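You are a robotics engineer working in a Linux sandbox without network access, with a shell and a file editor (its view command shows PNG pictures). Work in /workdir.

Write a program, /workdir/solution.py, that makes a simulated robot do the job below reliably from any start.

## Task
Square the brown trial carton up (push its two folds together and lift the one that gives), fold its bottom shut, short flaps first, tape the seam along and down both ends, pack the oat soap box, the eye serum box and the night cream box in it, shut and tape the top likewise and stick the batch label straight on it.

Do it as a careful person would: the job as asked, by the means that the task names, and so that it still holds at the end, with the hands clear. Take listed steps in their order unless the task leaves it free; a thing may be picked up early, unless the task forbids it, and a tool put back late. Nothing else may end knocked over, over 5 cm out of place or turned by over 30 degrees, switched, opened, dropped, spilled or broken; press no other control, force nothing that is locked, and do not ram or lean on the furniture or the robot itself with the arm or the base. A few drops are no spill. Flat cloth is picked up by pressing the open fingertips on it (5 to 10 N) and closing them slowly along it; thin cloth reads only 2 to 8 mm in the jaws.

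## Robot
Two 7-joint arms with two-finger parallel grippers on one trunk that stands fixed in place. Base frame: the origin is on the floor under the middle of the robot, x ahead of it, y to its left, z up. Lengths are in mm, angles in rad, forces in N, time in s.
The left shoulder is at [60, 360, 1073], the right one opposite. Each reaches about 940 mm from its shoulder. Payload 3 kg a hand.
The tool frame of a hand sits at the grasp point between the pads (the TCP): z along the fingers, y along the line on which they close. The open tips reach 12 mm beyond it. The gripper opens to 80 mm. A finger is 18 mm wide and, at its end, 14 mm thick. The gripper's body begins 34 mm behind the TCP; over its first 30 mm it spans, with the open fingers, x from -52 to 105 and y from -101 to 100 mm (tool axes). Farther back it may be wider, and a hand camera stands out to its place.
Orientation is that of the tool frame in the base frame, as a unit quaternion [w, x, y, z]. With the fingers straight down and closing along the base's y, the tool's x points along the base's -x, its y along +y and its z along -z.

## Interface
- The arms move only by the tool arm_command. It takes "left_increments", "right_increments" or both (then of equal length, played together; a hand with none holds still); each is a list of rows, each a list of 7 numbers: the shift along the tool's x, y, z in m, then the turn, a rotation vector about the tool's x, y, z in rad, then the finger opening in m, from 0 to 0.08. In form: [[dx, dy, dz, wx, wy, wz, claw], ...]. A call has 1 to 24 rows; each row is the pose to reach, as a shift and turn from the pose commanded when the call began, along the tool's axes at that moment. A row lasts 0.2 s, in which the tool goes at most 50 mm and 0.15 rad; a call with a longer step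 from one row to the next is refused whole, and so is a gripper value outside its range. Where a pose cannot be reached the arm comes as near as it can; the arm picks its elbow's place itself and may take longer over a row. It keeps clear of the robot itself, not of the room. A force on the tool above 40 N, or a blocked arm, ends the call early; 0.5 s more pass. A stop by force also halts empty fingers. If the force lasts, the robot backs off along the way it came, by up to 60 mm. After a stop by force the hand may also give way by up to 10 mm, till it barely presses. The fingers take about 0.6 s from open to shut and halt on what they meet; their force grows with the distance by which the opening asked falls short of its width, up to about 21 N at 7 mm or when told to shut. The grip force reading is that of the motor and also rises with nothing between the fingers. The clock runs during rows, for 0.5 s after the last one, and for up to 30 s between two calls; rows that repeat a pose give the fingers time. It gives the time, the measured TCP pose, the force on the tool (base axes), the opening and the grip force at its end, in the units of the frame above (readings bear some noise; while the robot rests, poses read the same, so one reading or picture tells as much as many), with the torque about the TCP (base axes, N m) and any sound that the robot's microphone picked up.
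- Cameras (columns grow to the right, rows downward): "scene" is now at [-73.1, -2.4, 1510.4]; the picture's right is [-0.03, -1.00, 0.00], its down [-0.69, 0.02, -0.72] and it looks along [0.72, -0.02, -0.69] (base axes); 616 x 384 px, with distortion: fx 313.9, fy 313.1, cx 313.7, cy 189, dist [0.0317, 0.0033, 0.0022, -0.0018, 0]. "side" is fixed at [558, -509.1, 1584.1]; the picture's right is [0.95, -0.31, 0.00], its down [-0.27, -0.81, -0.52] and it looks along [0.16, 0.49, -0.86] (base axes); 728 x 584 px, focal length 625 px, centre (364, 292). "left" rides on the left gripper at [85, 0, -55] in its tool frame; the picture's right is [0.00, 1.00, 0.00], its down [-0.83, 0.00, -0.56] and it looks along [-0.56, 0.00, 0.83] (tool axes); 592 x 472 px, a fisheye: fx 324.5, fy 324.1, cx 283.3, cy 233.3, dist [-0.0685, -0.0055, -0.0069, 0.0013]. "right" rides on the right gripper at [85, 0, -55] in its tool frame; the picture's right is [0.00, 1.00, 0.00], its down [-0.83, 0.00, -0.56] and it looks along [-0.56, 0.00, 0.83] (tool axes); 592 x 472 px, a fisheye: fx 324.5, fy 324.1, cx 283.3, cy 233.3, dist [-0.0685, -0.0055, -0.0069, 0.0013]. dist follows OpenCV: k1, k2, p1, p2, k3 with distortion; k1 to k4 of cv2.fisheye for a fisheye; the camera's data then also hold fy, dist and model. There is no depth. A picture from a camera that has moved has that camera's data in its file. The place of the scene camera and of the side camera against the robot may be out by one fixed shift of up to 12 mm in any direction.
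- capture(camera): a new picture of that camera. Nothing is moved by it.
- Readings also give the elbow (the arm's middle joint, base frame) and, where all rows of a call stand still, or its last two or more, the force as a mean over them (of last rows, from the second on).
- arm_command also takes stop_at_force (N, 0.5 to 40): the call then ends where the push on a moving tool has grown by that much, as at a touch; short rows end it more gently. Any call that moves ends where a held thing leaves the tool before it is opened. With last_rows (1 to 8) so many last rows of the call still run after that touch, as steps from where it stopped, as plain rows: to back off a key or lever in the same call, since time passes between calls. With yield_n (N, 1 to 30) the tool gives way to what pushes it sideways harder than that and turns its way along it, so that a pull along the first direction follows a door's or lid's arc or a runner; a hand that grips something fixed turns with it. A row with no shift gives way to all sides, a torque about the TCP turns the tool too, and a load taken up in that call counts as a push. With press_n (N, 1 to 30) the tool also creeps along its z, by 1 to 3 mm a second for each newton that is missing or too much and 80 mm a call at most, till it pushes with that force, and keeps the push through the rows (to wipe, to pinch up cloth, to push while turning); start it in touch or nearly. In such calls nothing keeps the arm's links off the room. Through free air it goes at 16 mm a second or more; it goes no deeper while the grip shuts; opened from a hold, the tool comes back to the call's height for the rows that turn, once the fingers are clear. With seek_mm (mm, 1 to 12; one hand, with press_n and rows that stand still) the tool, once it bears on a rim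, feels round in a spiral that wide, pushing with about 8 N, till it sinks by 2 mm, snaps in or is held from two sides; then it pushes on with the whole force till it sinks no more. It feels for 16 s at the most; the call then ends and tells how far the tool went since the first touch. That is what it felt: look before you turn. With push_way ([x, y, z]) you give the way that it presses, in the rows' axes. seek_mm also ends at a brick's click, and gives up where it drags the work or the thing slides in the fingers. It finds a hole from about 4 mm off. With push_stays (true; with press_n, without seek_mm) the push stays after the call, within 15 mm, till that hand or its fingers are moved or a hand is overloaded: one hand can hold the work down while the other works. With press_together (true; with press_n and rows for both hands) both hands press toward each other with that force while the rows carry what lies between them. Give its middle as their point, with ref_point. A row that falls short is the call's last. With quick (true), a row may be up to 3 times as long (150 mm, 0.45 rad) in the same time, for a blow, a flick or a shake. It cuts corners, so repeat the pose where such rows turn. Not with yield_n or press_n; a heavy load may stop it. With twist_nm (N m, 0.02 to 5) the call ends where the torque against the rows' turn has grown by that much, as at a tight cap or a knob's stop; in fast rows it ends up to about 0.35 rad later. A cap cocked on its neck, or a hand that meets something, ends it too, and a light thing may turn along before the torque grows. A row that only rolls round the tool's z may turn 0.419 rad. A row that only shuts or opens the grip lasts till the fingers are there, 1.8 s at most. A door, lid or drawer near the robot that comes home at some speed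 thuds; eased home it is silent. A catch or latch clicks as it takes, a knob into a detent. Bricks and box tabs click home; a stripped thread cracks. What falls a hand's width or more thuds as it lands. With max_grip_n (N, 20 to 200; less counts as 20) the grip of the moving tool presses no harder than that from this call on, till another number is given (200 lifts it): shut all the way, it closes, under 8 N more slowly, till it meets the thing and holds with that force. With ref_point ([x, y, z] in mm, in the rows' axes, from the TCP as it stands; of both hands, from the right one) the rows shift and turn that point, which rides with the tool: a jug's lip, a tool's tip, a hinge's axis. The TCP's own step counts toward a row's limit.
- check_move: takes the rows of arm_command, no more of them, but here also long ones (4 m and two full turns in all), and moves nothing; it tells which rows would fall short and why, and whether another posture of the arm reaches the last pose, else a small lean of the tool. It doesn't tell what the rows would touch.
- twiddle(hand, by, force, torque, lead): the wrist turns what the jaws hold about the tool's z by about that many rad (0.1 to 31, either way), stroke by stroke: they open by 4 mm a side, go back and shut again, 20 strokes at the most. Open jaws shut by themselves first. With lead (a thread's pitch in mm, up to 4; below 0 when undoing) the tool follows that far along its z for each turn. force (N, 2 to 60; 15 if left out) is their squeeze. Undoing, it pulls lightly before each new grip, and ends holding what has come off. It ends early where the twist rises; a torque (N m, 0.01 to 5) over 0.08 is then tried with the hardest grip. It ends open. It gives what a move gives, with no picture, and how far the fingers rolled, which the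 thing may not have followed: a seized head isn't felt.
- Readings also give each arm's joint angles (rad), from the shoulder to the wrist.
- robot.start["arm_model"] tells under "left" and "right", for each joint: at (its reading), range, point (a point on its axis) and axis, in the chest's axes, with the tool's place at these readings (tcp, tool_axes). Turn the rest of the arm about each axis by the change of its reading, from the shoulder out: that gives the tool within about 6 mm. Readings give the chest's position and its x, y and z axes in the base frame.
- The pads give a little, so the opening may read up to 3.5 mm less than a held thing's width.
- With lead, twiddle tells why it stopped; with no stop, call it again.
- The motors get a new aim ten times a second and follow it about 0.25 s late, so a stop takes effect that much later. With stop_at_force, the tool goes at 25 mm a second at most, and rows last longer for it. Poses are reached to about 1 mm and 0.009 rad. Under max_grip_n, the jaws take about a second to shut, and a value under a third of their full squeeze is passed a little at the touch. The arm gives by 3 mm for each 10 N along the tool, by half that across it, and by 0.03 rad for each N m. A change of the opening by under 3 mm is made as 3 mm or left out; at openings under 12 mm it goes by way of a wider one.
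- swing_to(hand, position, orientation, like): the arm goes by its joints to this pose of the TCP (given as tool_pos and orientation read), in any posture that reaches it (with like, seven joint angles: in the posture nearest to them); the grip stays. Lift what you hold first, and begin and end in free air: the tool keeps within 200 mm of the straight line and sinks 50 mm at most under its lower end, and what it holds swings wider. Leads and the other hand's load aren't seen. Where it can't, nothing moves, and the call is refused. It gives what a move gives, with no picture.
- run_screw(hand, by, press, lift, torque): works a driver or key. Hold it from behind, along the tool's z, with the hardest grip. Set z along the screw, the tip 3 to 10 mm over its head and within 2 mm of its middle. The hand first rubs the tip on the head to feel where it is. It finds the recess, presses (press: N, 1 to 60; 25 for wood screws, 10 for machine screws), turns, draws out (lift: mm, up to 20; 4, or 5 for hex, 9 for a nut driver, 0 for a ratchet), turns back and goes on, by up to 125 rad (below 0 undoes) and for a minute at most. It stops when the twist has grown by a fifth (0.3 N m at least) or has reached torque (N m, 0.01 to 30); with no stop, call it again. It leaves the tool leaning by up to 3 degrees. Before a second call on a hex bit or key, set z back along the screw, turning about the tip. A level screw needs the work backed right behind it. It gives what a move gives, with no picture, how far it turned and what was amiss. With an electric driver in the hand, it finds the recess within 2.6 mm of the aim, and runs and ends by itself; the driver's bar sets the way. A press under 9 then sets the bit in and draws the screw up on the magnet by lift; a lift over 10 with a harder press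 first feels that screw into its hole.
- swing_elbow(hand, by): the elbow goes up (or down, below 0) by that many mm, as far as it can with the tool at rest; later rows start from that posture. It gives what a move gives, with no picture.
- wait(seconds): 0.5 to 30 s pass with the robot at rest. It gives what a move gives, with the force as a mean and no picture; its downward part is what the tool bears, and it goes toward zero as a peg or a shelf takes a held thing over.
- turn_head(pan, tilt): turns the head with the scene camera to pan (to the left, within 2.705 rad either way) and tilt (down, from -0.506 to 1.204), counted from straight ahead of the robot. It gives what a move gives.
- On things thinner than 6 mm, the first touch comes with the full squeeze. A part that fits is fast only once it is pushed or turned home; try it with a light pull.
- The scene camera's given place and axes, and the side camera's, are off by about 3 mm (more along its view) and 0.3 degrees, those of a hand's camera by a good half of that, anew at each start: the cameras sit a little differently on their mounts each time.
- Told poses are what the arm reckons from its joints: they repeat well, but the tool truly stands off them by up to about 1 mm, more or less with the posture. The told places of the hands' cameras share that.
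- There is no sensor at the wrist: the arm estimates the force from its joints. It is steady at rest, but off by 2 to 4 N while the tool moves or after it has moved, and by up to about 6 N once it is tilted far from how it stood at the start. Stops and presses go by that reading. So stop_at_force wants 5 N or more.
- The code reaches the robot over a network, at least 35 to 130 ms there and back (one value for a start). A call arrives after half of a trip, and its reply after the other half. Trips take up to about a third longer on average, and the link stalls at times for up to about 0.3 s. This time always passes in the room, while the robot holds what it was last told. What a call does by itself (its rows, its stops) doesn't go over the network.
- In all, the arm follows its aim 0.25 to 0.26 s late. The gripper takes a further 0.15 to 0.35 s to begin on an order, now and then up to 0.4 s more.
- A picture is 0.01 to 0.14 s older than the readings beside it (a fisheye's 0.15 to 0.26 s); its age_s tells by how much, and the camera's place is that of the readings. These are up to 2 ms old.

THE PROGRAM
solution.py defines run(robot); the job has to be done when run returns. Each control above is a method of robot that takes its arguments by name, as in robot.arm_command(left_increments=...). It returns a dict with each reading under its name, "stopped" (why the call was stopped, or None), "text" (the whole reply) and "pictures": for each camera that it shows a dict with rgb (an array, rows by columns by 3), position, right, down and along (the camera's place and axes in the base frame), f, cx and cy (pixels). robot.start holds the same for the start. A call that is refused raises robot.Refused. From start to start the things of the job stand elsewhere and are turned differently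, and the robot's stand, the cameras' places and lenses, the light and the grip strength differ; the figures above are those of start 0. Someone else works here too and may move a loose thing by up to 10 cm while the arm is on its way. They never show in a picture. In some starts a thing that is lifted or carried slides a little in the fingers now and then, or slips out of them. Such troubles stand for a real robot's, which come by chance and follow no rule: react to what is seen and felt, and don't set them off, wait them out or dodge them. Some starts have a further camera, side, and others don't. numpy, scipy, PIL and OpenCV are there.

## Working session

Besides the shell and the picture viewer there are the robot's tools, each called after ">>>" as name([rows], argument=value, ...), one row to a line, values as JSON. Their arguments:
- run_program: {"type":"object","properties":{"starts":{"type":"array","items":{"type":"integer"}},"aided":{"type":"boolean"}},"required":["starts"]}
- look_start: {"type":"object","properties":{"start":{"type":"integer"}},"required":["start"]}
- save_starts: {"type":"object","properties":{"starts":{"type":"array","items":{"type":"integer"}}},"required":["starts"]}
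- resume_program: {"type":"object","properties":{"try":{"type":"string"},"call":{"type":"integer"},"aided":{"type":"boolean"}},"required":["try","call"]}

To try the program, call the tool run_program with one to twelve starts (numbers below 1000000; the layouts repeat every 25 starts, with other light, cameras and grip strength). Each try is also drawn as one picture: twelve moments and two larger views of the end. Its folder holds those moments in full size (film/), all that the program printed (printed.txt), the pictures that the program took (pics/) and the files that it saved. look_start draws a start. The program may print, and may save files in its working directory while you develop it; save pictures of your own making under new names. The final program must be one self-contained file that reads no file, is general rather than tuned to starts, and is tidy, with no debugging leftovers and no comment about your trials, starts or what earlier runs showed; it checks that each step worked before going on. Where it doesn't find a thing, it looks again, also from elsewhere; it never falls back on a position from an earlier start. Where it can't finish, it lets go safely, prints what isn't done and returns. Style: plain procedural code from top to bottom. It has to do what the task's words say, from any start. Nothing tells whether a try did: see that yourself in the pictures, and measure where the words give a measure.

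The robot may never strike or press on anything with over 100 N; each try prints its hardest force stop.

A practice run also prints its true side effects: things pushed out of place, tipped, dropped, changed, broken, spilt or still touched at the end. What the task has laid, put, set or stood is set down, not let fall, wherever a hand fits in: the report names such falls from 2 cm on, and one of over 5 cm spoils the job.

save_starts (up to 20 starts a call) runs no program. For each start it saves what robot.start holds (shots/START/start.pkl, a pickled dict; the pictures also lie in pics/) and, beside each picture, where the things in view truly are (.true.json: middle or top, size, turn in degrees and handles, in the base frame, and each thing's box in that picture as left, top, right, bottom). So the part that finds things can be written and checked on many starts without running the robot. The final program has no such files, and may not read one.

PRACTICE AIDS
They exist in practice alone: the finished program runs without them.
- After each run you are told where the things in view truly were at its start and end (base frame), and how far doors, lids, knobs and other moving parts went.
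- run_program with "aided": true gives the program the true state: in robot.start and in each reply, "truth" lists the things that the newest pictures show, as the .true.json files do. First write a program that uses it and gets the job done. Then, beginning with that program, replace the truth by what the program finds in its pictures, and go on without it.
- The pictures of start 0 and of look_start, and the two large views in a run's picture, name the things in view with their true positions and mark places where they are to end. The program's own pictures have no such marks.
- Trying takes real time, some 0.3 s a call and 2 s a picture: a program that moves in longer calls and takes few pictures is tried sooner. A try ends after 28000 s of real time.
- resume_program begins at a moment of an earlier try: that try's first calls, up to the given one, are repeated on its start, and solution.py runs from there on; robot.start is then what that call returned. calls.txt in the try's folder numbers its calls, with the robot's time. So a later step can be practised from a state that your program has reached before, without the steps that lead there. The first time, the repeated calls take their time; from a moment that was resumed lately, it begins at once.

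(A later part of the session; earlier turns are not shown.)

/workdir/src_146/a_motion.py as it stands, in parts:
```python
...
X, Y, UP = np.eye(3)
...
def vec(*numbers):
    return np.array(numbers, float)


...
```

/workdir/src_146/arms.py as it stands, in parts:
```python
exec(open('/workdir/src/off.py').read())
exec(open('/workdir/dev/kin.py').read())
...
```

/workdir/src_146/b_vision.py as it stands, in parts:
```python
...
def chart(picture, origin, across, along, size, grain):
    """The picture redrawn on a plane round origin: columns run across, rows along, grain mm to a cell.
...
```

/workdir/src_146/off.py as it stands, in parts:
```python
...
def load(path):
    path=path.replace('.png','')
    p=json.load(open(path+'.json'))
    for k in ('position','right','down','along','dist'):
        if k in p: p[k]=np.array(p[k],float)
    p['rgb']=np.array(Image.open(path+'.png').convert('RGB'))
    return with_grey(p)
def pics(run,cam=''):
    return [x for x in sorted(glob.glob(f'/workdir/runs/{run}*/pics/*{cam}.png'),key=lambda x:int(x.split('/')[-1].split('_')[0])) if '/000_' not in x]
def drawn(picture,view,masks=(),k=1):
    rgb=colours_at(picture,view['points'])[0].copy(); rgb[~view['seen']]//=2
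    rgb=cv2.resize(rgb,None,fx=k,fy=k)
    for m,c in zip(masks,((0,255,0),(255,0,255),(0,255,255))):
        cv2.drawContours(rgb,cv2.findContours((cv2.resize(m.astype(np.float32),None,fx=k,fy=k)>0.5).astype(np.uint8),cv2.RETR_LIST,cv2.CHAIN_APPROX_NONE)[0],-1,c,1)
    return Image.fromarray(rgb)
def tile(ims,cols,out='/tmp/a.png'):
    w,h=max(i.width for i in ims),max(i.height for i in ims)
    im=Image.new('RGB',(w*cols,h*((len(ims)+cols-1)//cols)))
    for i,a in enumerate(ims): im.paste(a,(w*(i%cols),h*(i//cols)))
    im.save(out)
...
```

```bash
cd /workdir/src; sed -n '/^def tape_shut/,/^def /p' e_tape.py; sed -n '/^def seam_taped\|^def tape_is\|^def taped/,/^def /p' e_tape.py; python3 - <<'E'
exec(open('/workdir/src/off.py').read())
for f in pics('147_start760')[20:]:
    j=json.load(open(f.replace('.png','.json'))); print(f.split('/')[-1][:-4],np.round(j['position']).astype(int),np.round(j['along'],1),end=' | ')
E
```

```text
def tape_shut(hinge):
    if S["flaps"] == SHUT:
        find_gun()
        rest("left")
        if taped(hinge):
            return
    top = hinge + 1.5
    place_for_work(hinge, S["flaps"])
    take_gun()
    find_carton(hinge, S["flaps"])
    need(stands_at(work_place(), SLANT), "the carton has left its place")
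    tape_seam(top, tack_flaps(top))
    lay_gun_down(max(top + 240, 1110))
    rest(*HANDS)
    need(taped(hinge), "tape is missing on the seam or on an end")
def taped(hinge):
    """Looks at the seam and at both ends. Tells whether tape lies all along them."""
    find_carton(hinge, SHUT)
    yaw = S["carton"][1]
    good = tape_shows(snapshot("right"), on_carton(0, 0, hinge + 1.5), heading(yaw + 90), heading(yaw), END - 10)
    for hand, side in (("right", -1), ("left", 1)):
        picture = look_from(hand, on_carton(side * 225, side * 100, hinge + 100), yaw + 128 - 90 * side, 14)
        good &= tape_shows(picture, on_carton(side * END, 0, hinge - 24), heading(yaw + 90), UP, 16)
        rest(hand)
    return good


def tape_shut(hinge):
212_right [ 652   54 1301] [-0.2  0.  -1. ] | 216_right [ 652   54 1301] [-0.2  0.  -1. ] | 242_right [ 653   54 1301] [-0.2 -0.  -1. ] | 245_right [ 651   55 1300] [-0.2 -0.  -1. ] | 248_scene [ -75    0 1507] [ 0.7 -0.  -0.7] | 251_left [ 591  460 1035] [ 0.6 -0.  -0.8] | 254_scene [ -75    0 1507] [ 0.7 -0.  -0.7] | 257_left [ 629  586 1035] [ 0.6 -0.  -0.8] | 266_left [ 628  642 1035] [ 0.6 -0.  -0.8] | 280_right [ 651   55 1300] [-0.2 -0.  -1. ] | 333_right [ 652   55 1300] [-0.2 -0.  -1. ] | 335_right [ 652   55 1300] [-0.2 -0.  -1. ] | 338_right [ 540 -163 1008] [ 0.2  0.7 -0.7] | 344_left [ 769  273 1007] [-0.2 -0.7 -0.7] | 350_right [ 655   56 1300] [-0.2 -0.  -1. ] | 367_right [ 705    0 1301] [-0.2 -0.  -1. ] | 383_right [ 705  -50 1300] [-0.2 -0.  -1. ] | 399_right [ 704  -49 1301] [-0.2 -0.  -1. ] | 402_right [ 704  -49 1301] [-0.2 -0.  -1. ] | 413_right [ 655   55 1301] [-0.2 -0.  -1. ] | 430_right [ 655   56 1301] [-0.2 -0.  -1. ] | 433_right [ 654   58 1300] [-0.2 -0.  -1. ] | 435_right [ 654   58 1300] [-0.2 -0.  -1.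 ] | 439_right [ 601 -362  947] [-0.1 -0.  -1. ] | 458_right [ 653   58 1301] [-0.2 -0.  -1. ] | 460_right [ 653   58 1301] [-0.2 -0.  -1. ] | 463_right [ 653   58 1301] [-0.2 -0.  -1. ] | 465_right [ 653   58 1301] [-0.2 -0.  -1. ] | 470_right [ 693 -362  958] [-0.1 -0.  -1. ] | 486_right [ 654   58 1301] [-0.2 -0.  -1. ] | 488_right [ 654   58 1301] [-0.2 -0.  -1. ] | 491_right [ 654   58 1301] [-0.2 -0.  -1. ] | 493_right [ 654   58 1301] [-0.2 -0.  -1. ] | 498_right [ 807 -362  951] [-0.1 -0.  -1. ] | 516_right [ 654   58 1301] [-0.2  0.  -1. ] | 518_right [ 654   58 1301] [-0.2  0.  -1. ] | 521_right [ 654   58 1301] [-0.2  0.  -1. ] | 546_right [ 654   57 1300] [-0.2  0.  -1. ] | 549_right [ 651   55 1300] [-0.2  0.  -1. ] | 552_left [ 587  463 1035] [ 0.6  0.  -0.8] | 555_left [ 628  642 1035] [ 0.6  0.  -0.8] | 568_right [ 651   55 1300] [-0.2  0.  -1. ] | 617_right [ 650   56 1300] [-0.2 -0.  -1. ] | 619_right [ 650   56 1300] [-0.2 -0.  -1. ] | 622_right [ 549 -165  934] [ 0.1  0.7 -0.7] | 627_left [760 280 934] [-0.1 -0.7 -0.7] | 634_right [ 655   58 1300] [-0.2  0.  -1. ] | 650_right [ 704    0 1301] [-0.2  0.  -1. ] | 653_left [ 587  464 1036] [ 0.6 -0.  -0.8] | 657_left [ 673  464 1051] [-0.2 -0.  -1. ] | 670_right [ 706    0 1301] [-0.2  0.  -1. ] | 679_right [ 669 -230 1052] [ 0.   0.8 -0.6] | 696_right [ 706    1 1300] [-0.2 -0.  -1. ] | 699_right [ 706    1 1300] [-0.2 -0.  -1. ] | 701_right [ 706    1 1300] [-0.2 -0.  -1. ] | 721_right [ 706    1 1300] [-0.2  0.  -1. ] | 723_right [ 706    1 1300] [-0.2  0.  -1. ] | 726_left [ 628  642 1035] [ 0.6 -0.  -0.8] | 735_left [ 626  597 1036] [ 0.6  0.  -0.8] | 
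```

```bash
cd /workdir/src; cat > /tmp/o18.py <<'E'
exec(open('/workdir/src/off.py').read())
def meta(f):
    j=json.load(open(f.replace('.png','.json'))); return np.array(j['position']),np.array(j['along'])
def crop(f,point,half,size=230):
    p=load(f)
    v=point-p['position']; d=np.linalg.norm(v); a=v/d
    r=np.cross(a,UP) if abs(a[2])<0.9 else -Y.copy(); r=r-(r@a)*a; r/=np.linalg.norm(r); dn=np.cross(a,r)
    view=chart(p,point,r,dn,(half,half),2*half/size)
    return drawn(p,view)
for part,starts in enumerate((range(755,761),range(761,767))):
    ims=[]
    for s in starts:
        run=f'147_start{s}'; P=pics(run); M=[meta(f) for f in P]
        ends=[i for i,(e,a) in enumerate(M) if abs(abs(a[1])-0.7)<0.06 and abs(a[2]+0.7)<0.06 and 'scene' not in P[i]]
        row=[]
        for i in ends[:2]+ends[-2:]:
            e,a=M[i]; z=e[2]-130
            row.append(crop(P[i],e+a*(130/0.7),120))
        last_box=max(i for i,(e,a) in enumerate(M) if e[2]<1000 and a[2]<-0.95 and 'right' in P[i])
        packed=P[last_box+2]
        e,_=meta(packed)
        row.insert(2,crop(packed,vec(e[0]+5,e[1],780),150))
        f=pics(run,'right')[-1]; e,_=meta(f)
        row.append(crop(f,vec(e[0],e[1],835),140))
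        ImageDraw.Draw(row[0]).text((4,4),str(s),fill=(255,255,0))
        print(s,len(ends)); ims+=row
    tile(ims,6,f'/tmp/s{part}.png')
E
python3 /tmp/o18.py
```

```text
755 4
756 4
757 4
758 5
759 4
760 4
761 4
762 5
763 4
764 4
765 4
766 4
```

View /tmp/s0.png

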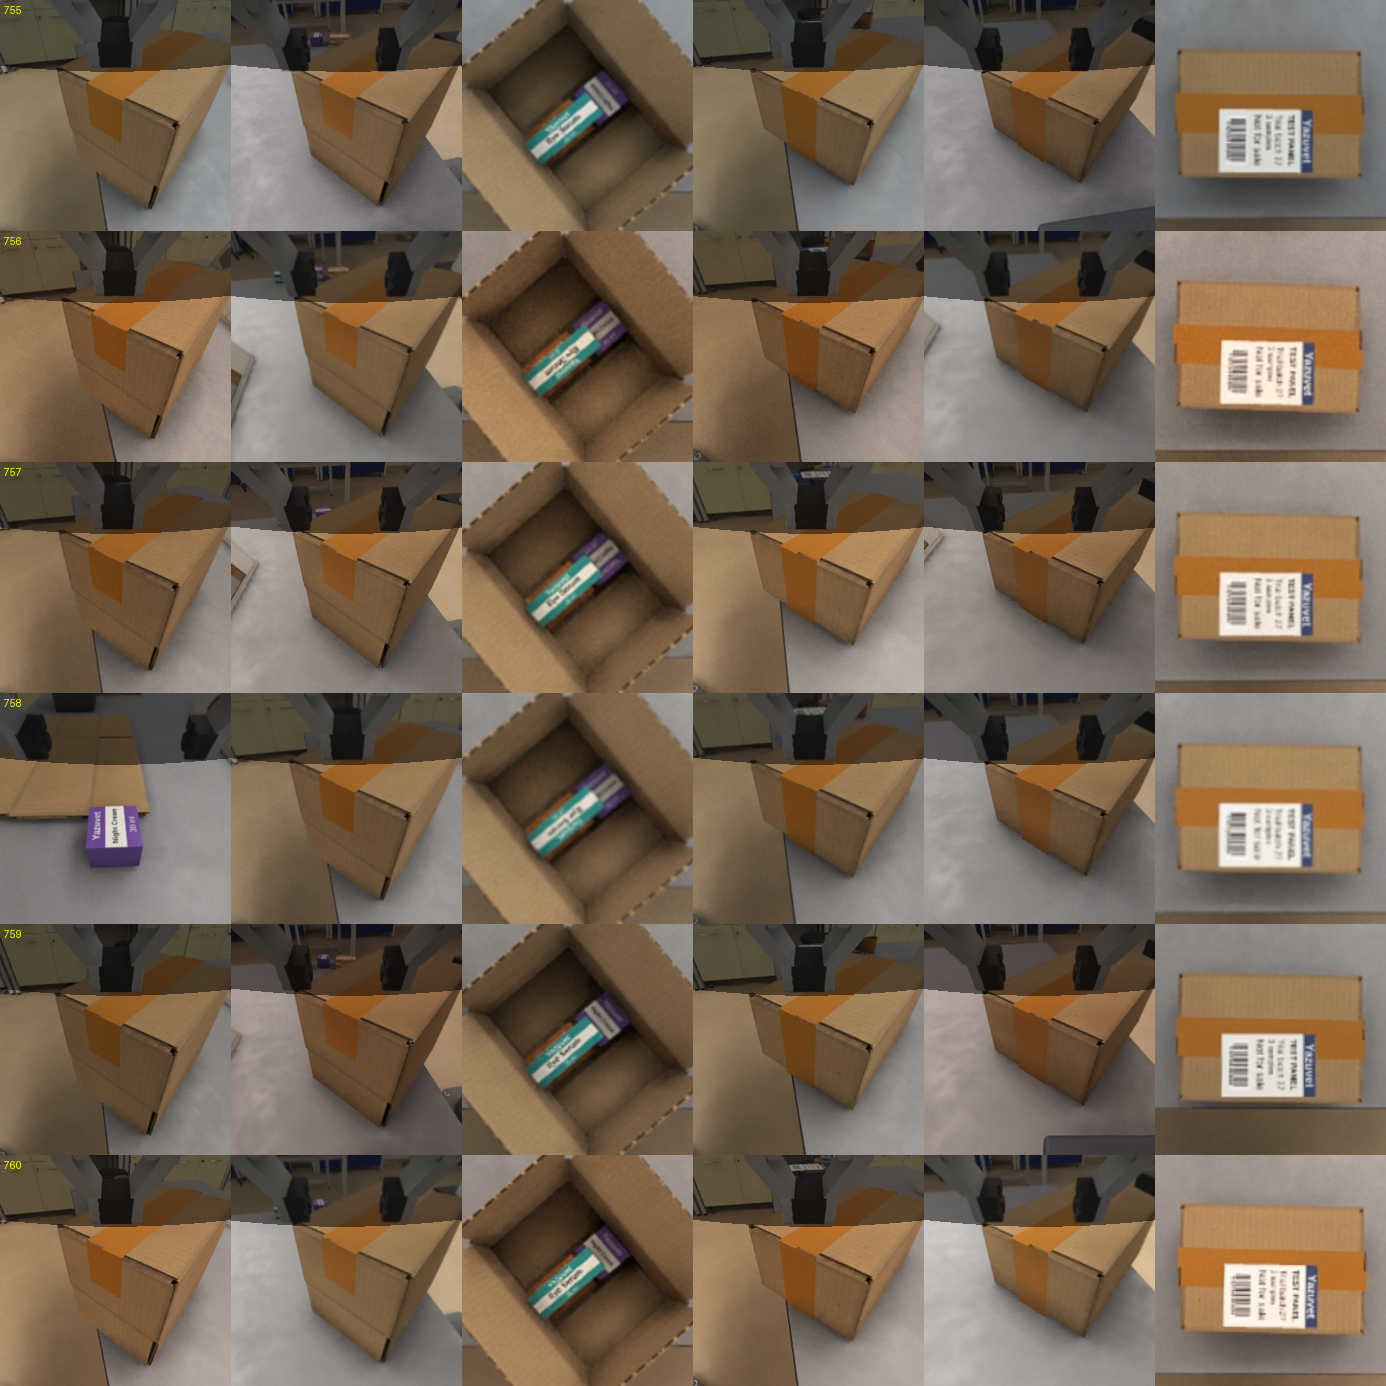

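View /tmp/s1.png

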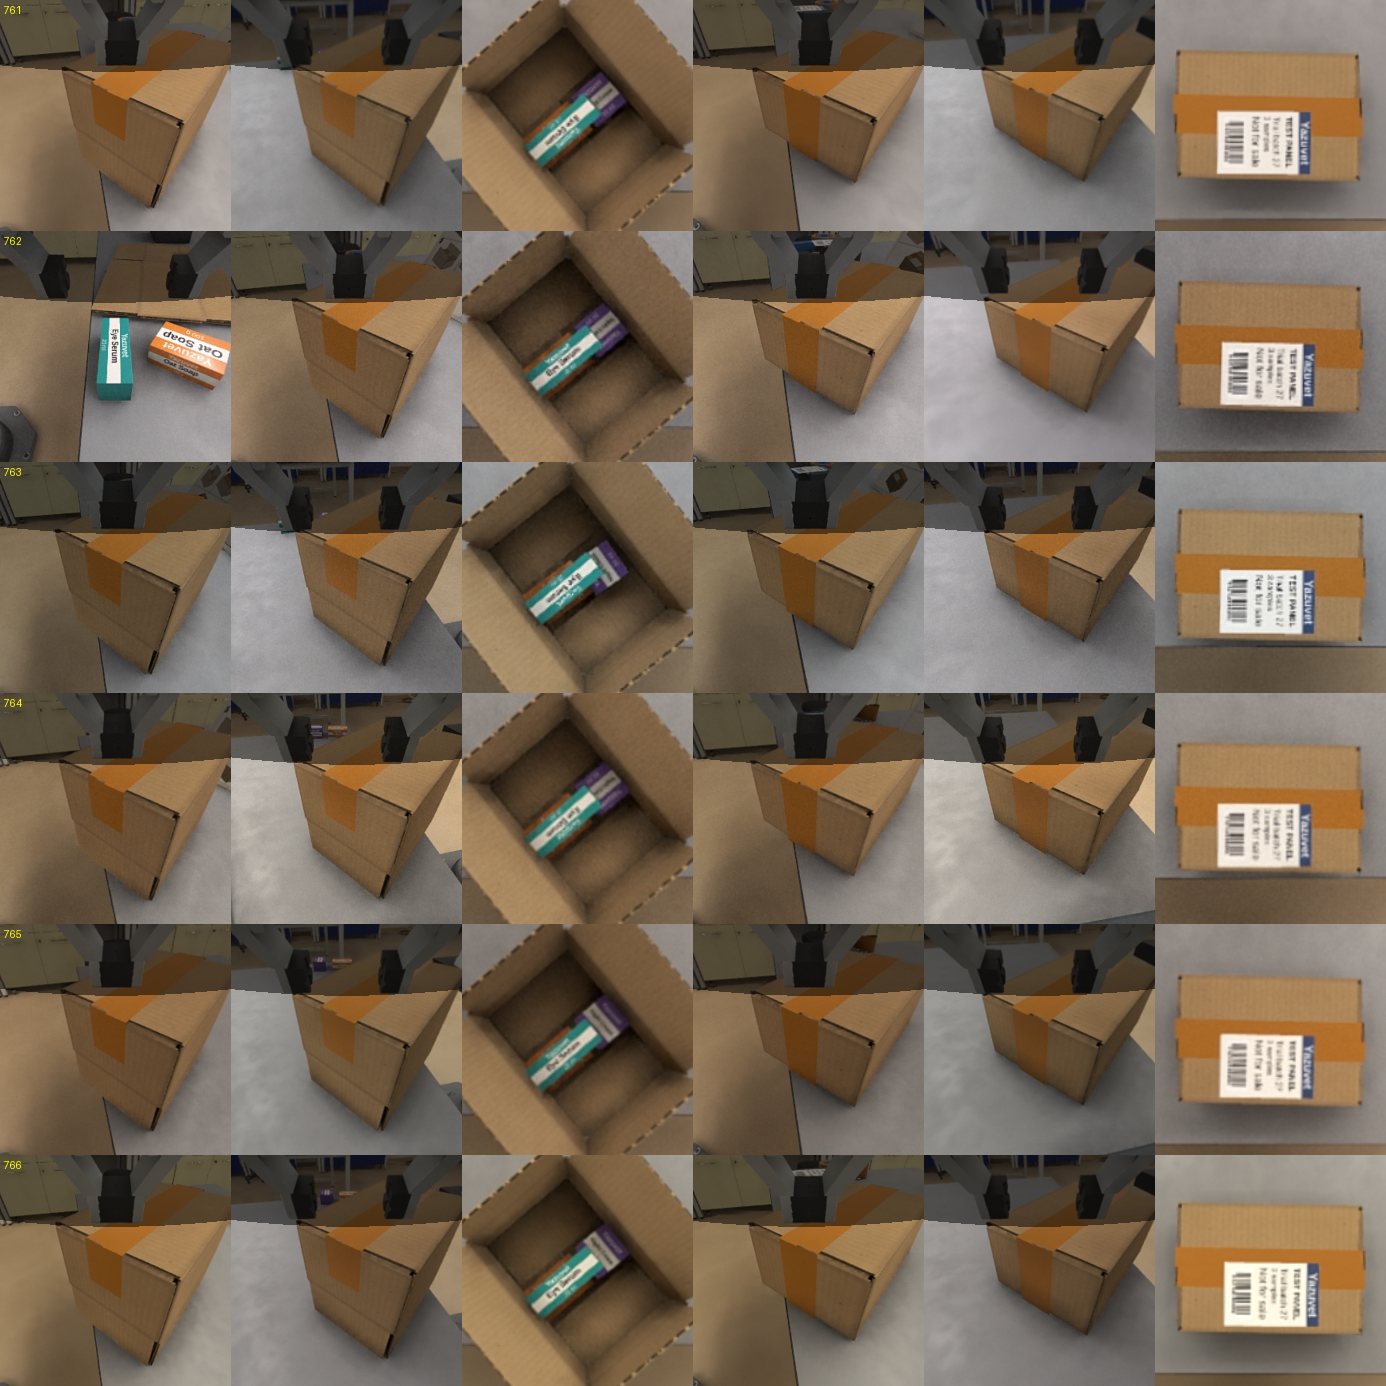

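```bash
cd /workdir/src; python3 - <<'E'
exec(open('/workdir/src/off.py').read())
for run in ('147_start759','147_start763','146_start731','147_start758'):
    print(run)
    out=[]
    for f in pics(run):
        j=json.load(open(f.replace('.png','.json'))); e=np.round(np.array(j['position'])/10).astype(int)
        n,c=f.split('/')[-1][:-4].split('_')
        out.append(f"{n}{c[0]}"+('' if c=='scene' else f"({e[0]},{e[1]},{e[2]})"))
    print(' '.join(out))
E
cd /workdir; grep -n "print(\|open(\|import \|truth\|pickle\|DEV" solution.py; grep -n "^\s*#" solution.py | cut -c1-150; md5sum solution.py
```

```text
147_start759
006s 009r(63,-33,100) 013r(76,-28,100) 017r(59,-24,100) 020r(66,-31,92) 033r(59,-48,91) 037r(74,-25,88) 046r(74,-25,88) 051r(83,-27,94) 065r(89,-50,94) 070r(62,-32,93) 083r(68,-48,93) 089s 092l(56,6,112) 106l(61,-6,111) 158r(74,-25,130) 170r(59,-49,100) 173r(75,-49,100) 177r(68,-49,100) 186r(73,-27,130) 209r(74,-21,130) 226r(71,-1,130) 229r(71,-1,130) 240r(70,6,130) 258r(70,6,130) 261r(70,6,130) 286r(70,6,130) 289r(70,6,130) 293s 296l(64,31,104) 299s 302l(68,45,104) 311l(68,49,104) 325r(70,6,130) 377r(70,6,130) 379r(70,6,130) 382r(60,-17,101) 388l(80,29,101) 394r(70,6,130) 411r(71,-2,130) 427r(71,-18,130) 443r(71,-18,130) 446r(71,-18,130) 457r(70,6,130) 474r(70,6,130) 477r(70,6,130) 480r(70,6,130) 484r(66,-49,95) 503r(70,6,130) 505r(70,6,130) 508r(70,6,130) 510r(70,6,130) 514r(75,-49,96) 531r(70,6,130) 533r(70,6,130) 536r(70,6,130) 538r(70,6,130) 542r(86,-49,95) 561r(70,6,130) 563r(70,6,130) 566r(70,6,130) 590r(70,6,130) 593r(70,5,130) 596l(64,31,104) 599l(68,49,104) 612r(70,5,130) 661r(70,5,130) 663r(70,5,130) 666r(59,-17,93) 671l(80,28,93) 677r(70,5,130) 694r(71,-2,130) 697l(64,31,104) 701l(72,31,105) 714r(71,-2,130) 722r(67,-25,105) 738r(71,-2,130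) 741r(71,-2,130) 743r(71,-2,130) 764r(71,-2,130) 766r(71,-2,130) 769l(68,49,104) 778l(68,45,104)
147_start763
006s 009r(66,-9,100) 013r(58,-10,100) 016r(58,-21,100) 020r(61,-29,93) 033r(68,-31,93) 037r(69,-16,93) 050r(90,-30,93) 054r(75,-19,92) 067r(59,-31,92) 073s 076l(64,29,112) 087l(61,20,112) 097l(61,15,112) 111l(61,4,111) 157r(74,-15,130) 175r(71,6,130) 178r(71,6,130) 189r(70,6,130) 208r(70,6,130) 211r(70,6,130) 237r(70,6,130) 240r(70,6,130) 243s 246l(67,51,104) 249s 252l(68,66,104) 261l(68,69,104) 275r(70,6,130) 333r(70,6,130) 335r(70,6,130) 338r(60,-16,101) 344l(81,28,101) 350r(71,6,130) 368r(71,4,130) 384r(71,2,130) 400r(71,2,130) 403r(71,2,130) 413r(70,5,130) 430r(70,6,130) 433r(70,5,130) 435r(70,5,130) 440r(66,-30,95) 450r(59,-30,100) 454r(70,5,130) 456r(70,5,130) 460r(66,-30,95) 479r(70,6,130) 481r(70,6,130) 484r(70,6,130) 486r(70,6,130) 490r(75,-30,96) 507r(70,6,130) 516r(70,5,130) 518r(70,5,130) 521r(70,6,130) 523r(70,6,130) 528r(86,-29,95) 546r(70,6,130) 548r(70,6,130) 551r(70,6,130) 576r(70,6,130) 579r(70,5,130) 582l(66,50,104) 585l(68,69,103) 598r(70,5,130) 654r(70,5,130) 656r(70,5,130) 659r(59,-16,93) 664l(81,28,93) 671r(70,6,130) 687r(71,4,130) 690l(66,50,104) 694l(75,50,105) 707r(71,4,130) 716r(67,-19,105) 733r(71,4,130) 736r(71,4,130) 738r(71,4,130) 758r(71,4,130) 760r(71,4,130) 763l(68,69,104) 772l(65,73,103) 781l(68,65,103)
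146_start731
006s 009r(61,-21,100) 013r(58,-35,100) 016r(73,-15,100) 020r(60,-42,92) 033r(75,-45,92) 036r(63,-20,92) 049r(55,-45,92) 053r(76,-21,89) 066r(58,-44,89) 072s 075l(55,12,112) 090l(58,-6,112) 143r(70,-25,130) 156r(54,-46,100) 159r(75,-46,100) 162r(64,-46,100) 171r(71,-27,130) 196r(71,-21,130) 213r(71,0,130) 216r(71,0,130) 227r(67,5,130) 246r(66,6,130) 249r(66,6,130) 274r(66,6,130) 277r(66,5,130) 281s 284l(64,34,104) 287s 290l(65,49,104) 299l(64,52,104) 313r(66,5,130) 365r(66,5,130) 368r(66,5,130) 371r(55,-16,101) 376l(78,27,101) 382r(66,5,130) 400r(71,0,130) 416r(71,-15,130) 431r(71,-15,130) 434r(71,-15,130) 446r(67,5,130) 463r(67,5,130) 466r(67,5,130) 468r(67,5,130) 472r(62,-46,95) 491r(67,5,130) 493r(67,5,130) 496r(67,5,130) 498r(67,5,130) 503r(71,-46,96) 519r(66,5,130) 521r(66,5,130) 524r(66,5,130) 526r(66,5,130) 530r(82,-46,95) 549r(66,5,130) 551r(66,5,130) 554r(66,5,130) 579r(66,5,130) 582r(66,5,130) 585l(63,34,104) 588l(64,52,104) 601r(66,5,130) 658r(66,5,130) 660r(66,5,130) 663r(56,-17,94) 668l(77,28,93) 674r(67,5,130) 691r(71,0,130) 694l(63,34,104) 698l(72,34,105) 711r(71,0,130) 720r(67,-23,105) 736r(71,0,130) 739r(71,0,130) 741r(71,0,130) 762r(71,0,130) 764r(71,0,130) 767l(64,52,104) 776l(64,50,104)
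147_start758
006s 009r(61,-36,100) 013r(65,-17,100) 016r(73,-15,100) 020r(61,-40,92) 033r(54,-45,92) 037r(72,-25,92) 046r(72,-25,92) 050r(66,-26,92) 063r(74,-45,92) 067r(82,-26,91) 080r(61,-45,91) 086s 089l(62,13,112) 103l(57,-6,111) 150r(70,-25,130) 168r(71,-4,130) 171r(71,-4,130) 182r(66,5,130) 201r(66,5,130) 204r(66,5,130) 230r(66,5,130) 233r(65,5,130) 236s 239l(60,36,104) 242s 245l(64,48,103) 254l(63,54,104) 268r(66,5,130) 319r(65,5,130) 321r(65,5,130) 324r(54,-16,101) 329l(77,27,101) 336r(66,5,130) 353r(70,0,130) 369r(70,-15,130) 385r(70,-15,130) 388r(70,-15,130) 400r(66,5,130) 417r(66,5,130) 420r(66,5,130) 422r(66,5,130) 426r(61,-46,95) 445r(66,5,130) 447r(66,5,130) 451r(66,5,130) 453r(66,5,130) 457r(70,-46,96) 473r(66,5,130) 475r(66,5,130) 479r(66,5,130) 481r(66,5,130) 485r(81,-46,95) 495r(74,-47,100) 499r(66,5,130) 501r(66,5,130) 505r(81,-46,95) 524r(66,5,130) 526r(66,5,130) 529r(66,5,130) 554r(66,5,130) 557r(66,5,130) 560l(59,36,104) 563l(63,54,104) 576r(66,5,130) 624r(66,5,130) 626r(66,5,130) 629r(55,-17,93) 634l(77,28,93) 641r(66,6,130) 657r(70,0,130) 660l(59,36,104) 664l(68,36,105) 677r(71,0,130) 686r(67,-23,105) 703r(71,0,130) 706r(71,0,130) 708r(71,0,130) 728r(71,0,130) 730r(71,0,130) 733l(63,54,104) 742l(63,50,104)
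6:import contextlib
7:import itertools
8:import re
10:import cv2
11:import numpy as np
12:from scipy.spatial.transform import Rotation
1003:def pop_open():
1091:        pop_open()
1266:def place_in_the_open(hinge):
1874:    place_in_the_open(top - 1.5)
1941:        print(f"The hands could not be taken clear: {trouble}.")
1969:            print(f"Stopped: {trouble}. Not done: {', '.join(what for what, *_ in steps[done:])}.")
1971:    print("The carton is packed, taped and labelled.")
31:# How a box is packed: its side of the seam, how far from the seam its middle and the TCP go, the tilt of the hand
32:# and the height at which its foot is let go.
48:# ---------------------------------------------------------------- geometry
157:# ---------------------------------------------------------------- moving
304:# ---------------------------------------------------------------- seeing
702:# ---------------------------------------------------------------- the three boxes
929:# ---------------------------------------------------------------- squaring the carton
1025:    # The fingers rise with the fold: sliding down on it while the wall is low, they would wedge it.
1096:# ---------------------------------------------------------------- turning and placing the carton
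1270:# ---------------------------------------------------------------- the flaps
1325:# ---------------------------------------------------------------- the tape gun
1532:# ---------------------------------------------------------------- taping
1701:# ---------------------------------------------------------------- packing
1774:# ---------------------------------------------------------------- the label
1817:    # In a bright or unevenly lit picture it stands out less from the table, so milder measures are tried too.
1884:# ---------------------------------------------------------------- the job
335eee9fa6ae09fc46cd0224e236918c  solution.py
```

View /workdir/runs/147_start763/film.png

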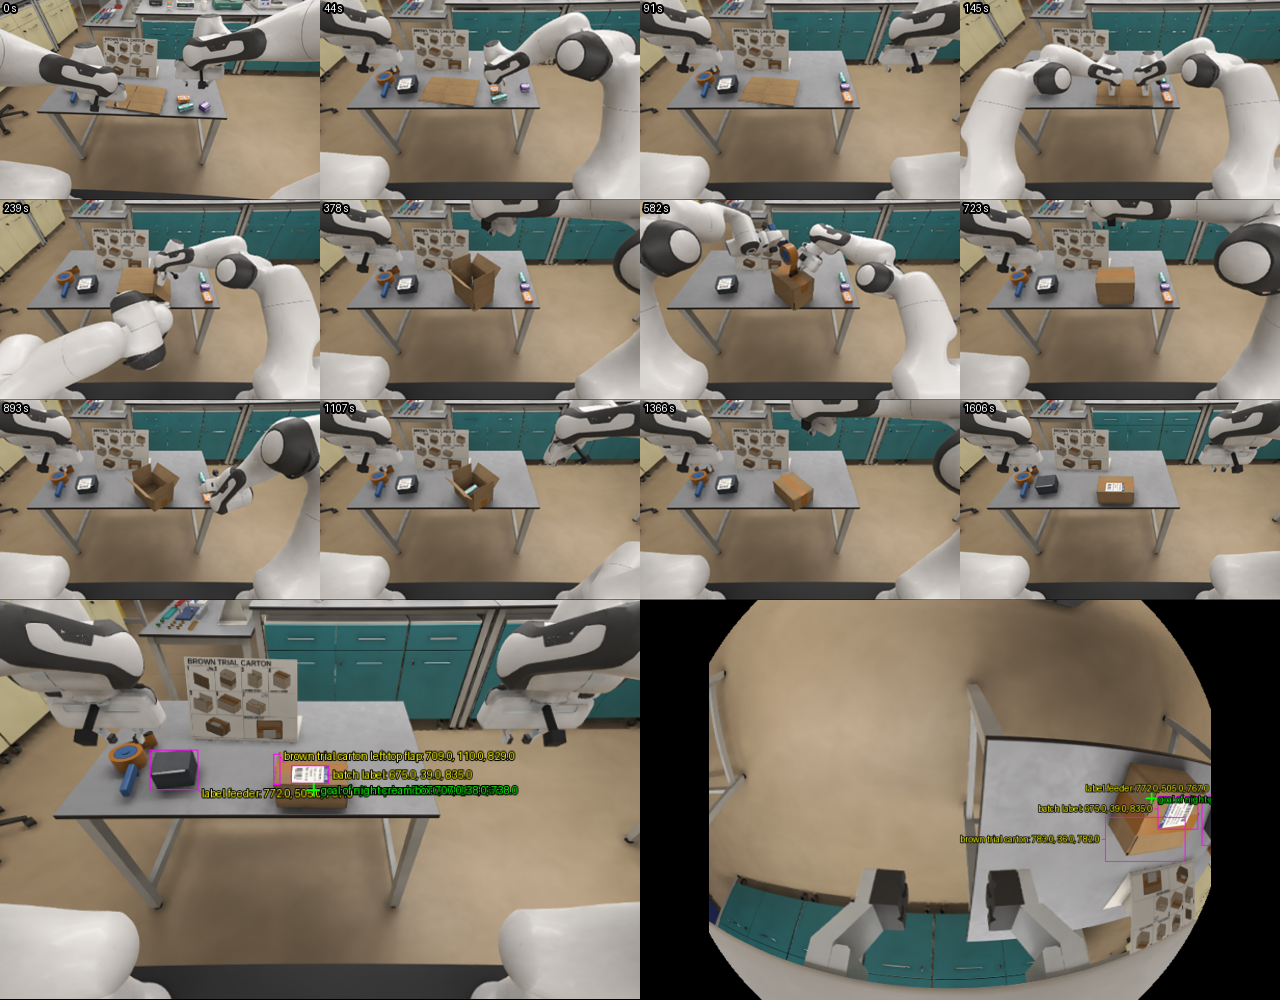

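```bash
cd /workdir/src; python3 - <<'E'
exec(open('/workdir/src/off.py').read())
def seq(run):
    out=[]
    for f in pics(run):
        j=json.load(open(f.replace('.png','.json'))); e=np.array(j['position']); c=f.split('_')[-1][0]
        n=int(f.split('/')[-1].split('_')[0])
        k='s' if c=='s' else ('T' if c=='r' and e[2]>1250 else 'w' if c=='r' and abs(e[2]-1000)<4 else 'b' if c=='r' and e[2]<970 and j['along'][2]<-0.9 else 'e' if c=='r' else 'L' if e[2]>1100 else 'l')
        out.append(k)
    return ''.join(out)
for run in ['146_start744','146_start731']+[f'147_start{s}' for s in range(755,767)]:
    print(run[-3:],seq(run))
ims=[]
for run,ns in (('147_start763',(440,450,460,507)),('147_start758',(485,495,505)),('147_start759',(158,186)),('146_start731',(143,171))):
    for n in ns:
        im=Image.open(f'/workdir/runs/{run}/pics/{n:03d}_right.png').convert('RGB').resize((355,283)); ImageDraw.Draw(im).text((4,4),f'{run[-3:]} {n}',fill=(255,255,0)); ims.append(im)
tile(ims,4)
E
sed -n '/^def pack(/,/^# ---/p' /workdir/solution.py
```

```text
744 seeeeeeebbsLLLLTTTTTTTTslsllTTTelTTTTTTTTTbTTTTbTTTTbTTTTTllTTTelTTllTeTTTTTll
731 sweeeeeeeesLLTeeeTTTTTTTTTslsllTTTelTTTTTTTTTbTTTTbTTTTbTTTTTllTTTelTTllTeTTTTTll
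755 seeeeeeeeesLLTTTTTTTTslsllTTTelTTTTTTTTTbTTTTbTTTTbTTTTTllTTTelTTllTeTTTTTll
756 seeeeeeeeesLLTTTTTTTTslsllTTTelTTTTTTTTTbTTTTbTTTTbTTTTTllTTTelTTllTeTTTTTll
757 seeeeeeeeeeesLLTTTTTTTTslsllTTTelTTTTTTTTTbTTTTbTTTTbTTTTTllTTTelTTllTeTTTTTll
758 seeeeeeeeeeesLLTTTTTTTTslsllTTTelTTTTTTTTTbTTTTbTTTTbeTTbTTTTTllTTTelTTllTeTTTTTll
759 seeeeeeebbeesLLTeeeTTTTTTTTTslsllTTTelTTTTTTTTTbTTTTbTTTTbTTTTTllTTTelTTllTeTTTTTll
760 seeeeeeeeeeesLLLTTTTTTTTslsllTTTelTTTTTTTTTbTTTTbTTTTbTTTTTllTTTelTTllTeTTTTTll
761 seeeeeeeeesLLLTTTTTTTTslsllTTTelTTTTTTTTTbTTTTbTTTTbTTTTTllTTTelTTllTeTTTTTll
762 seeeeeeeeeeesLLTTTTTTTTslsllTTTelTTTTTTTTTbTTTTbTTTTbTTTTTllTTTelTTllTeTTTTTll
763 seeeeebbeesLLLLTTTTTTTTslsllTTTelTTTTTTTTTbeTTbTTTTbTTTTTbTTTTTllTTTelTTllTeTTTTTlll
764 sweweeeeeesLLTTTTTTTTslsllTTTelTTTTTTTTTbTTTTbTTTTbTTTTTllTTTelTTllTeTTTTTll
765 seeeeeeeeeeesLLTTTTTTTTslsllTTTelTTTTTTTTTbTTTTbTTTTbTTTTTllTTTelTTllTeTTTTTll
766 seeeeeeeeesLLTTTTTTTTslsllTTTelTTTTTTTTTbTTTTbTTTTbTTTTTllTTTelTTllTeTTTTTll
def pack(name):
    for tries in range(7):
        place_for_work(UPRIGHT, SPREAD)
        if shows_inside(name):
            del S["boxes"][name]
            return
        travel("right", over_box(name, 975), 975)
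        if take_box(name, stowing):
            stow(name)
            continue
        find_box(name)
        if stowing(name) and (parked(name) or tries % 2 == 0):
            continue
        if parking(name, own_places(name)):
            move_box(name, own_places(name))
        else:
            free_box(name)
    raise RuntimeError(f"the {name} could not be packed")


# ---------------------------------------------------------------- the label
```

View /tmp/a.png

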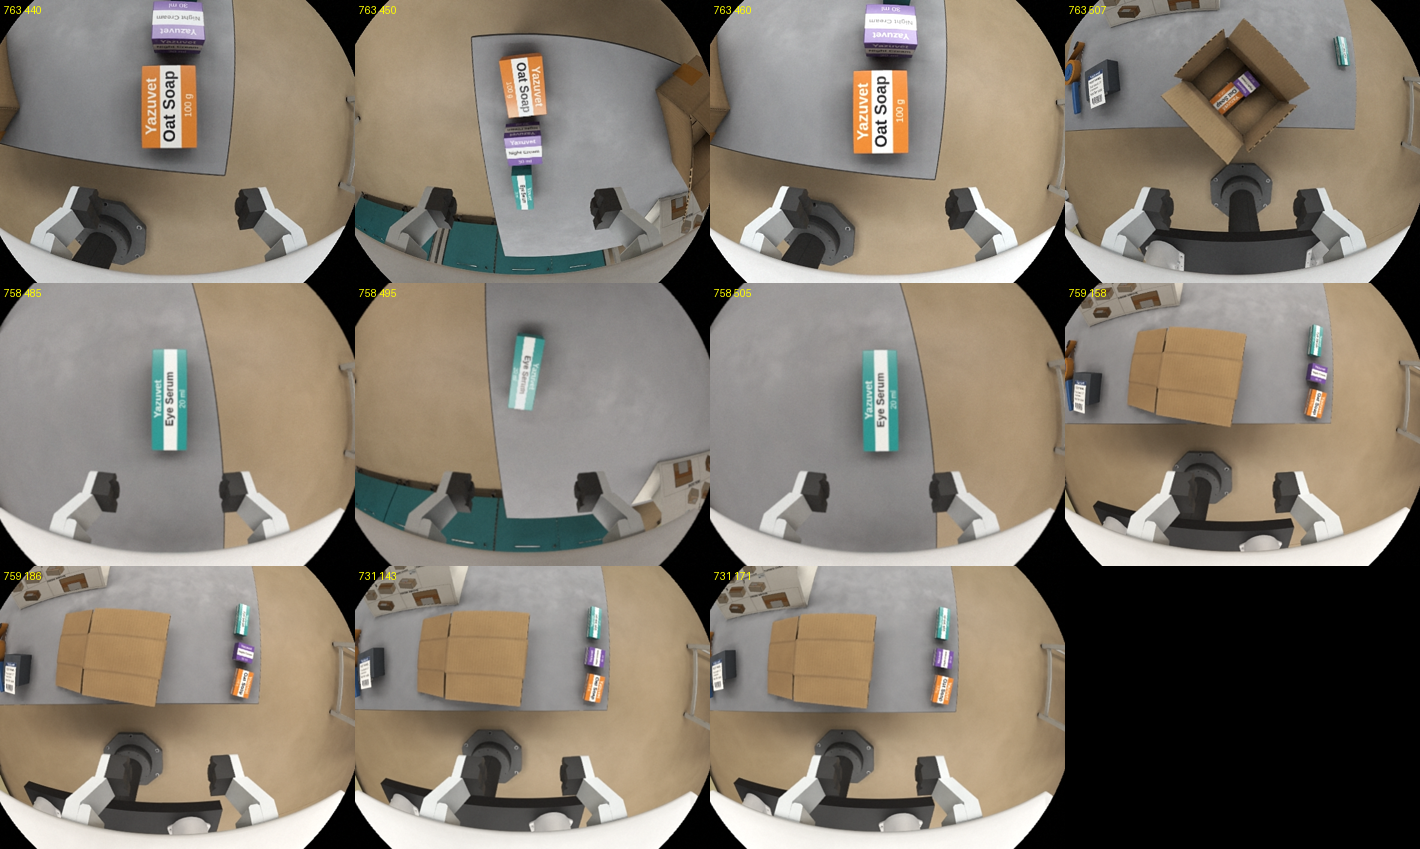

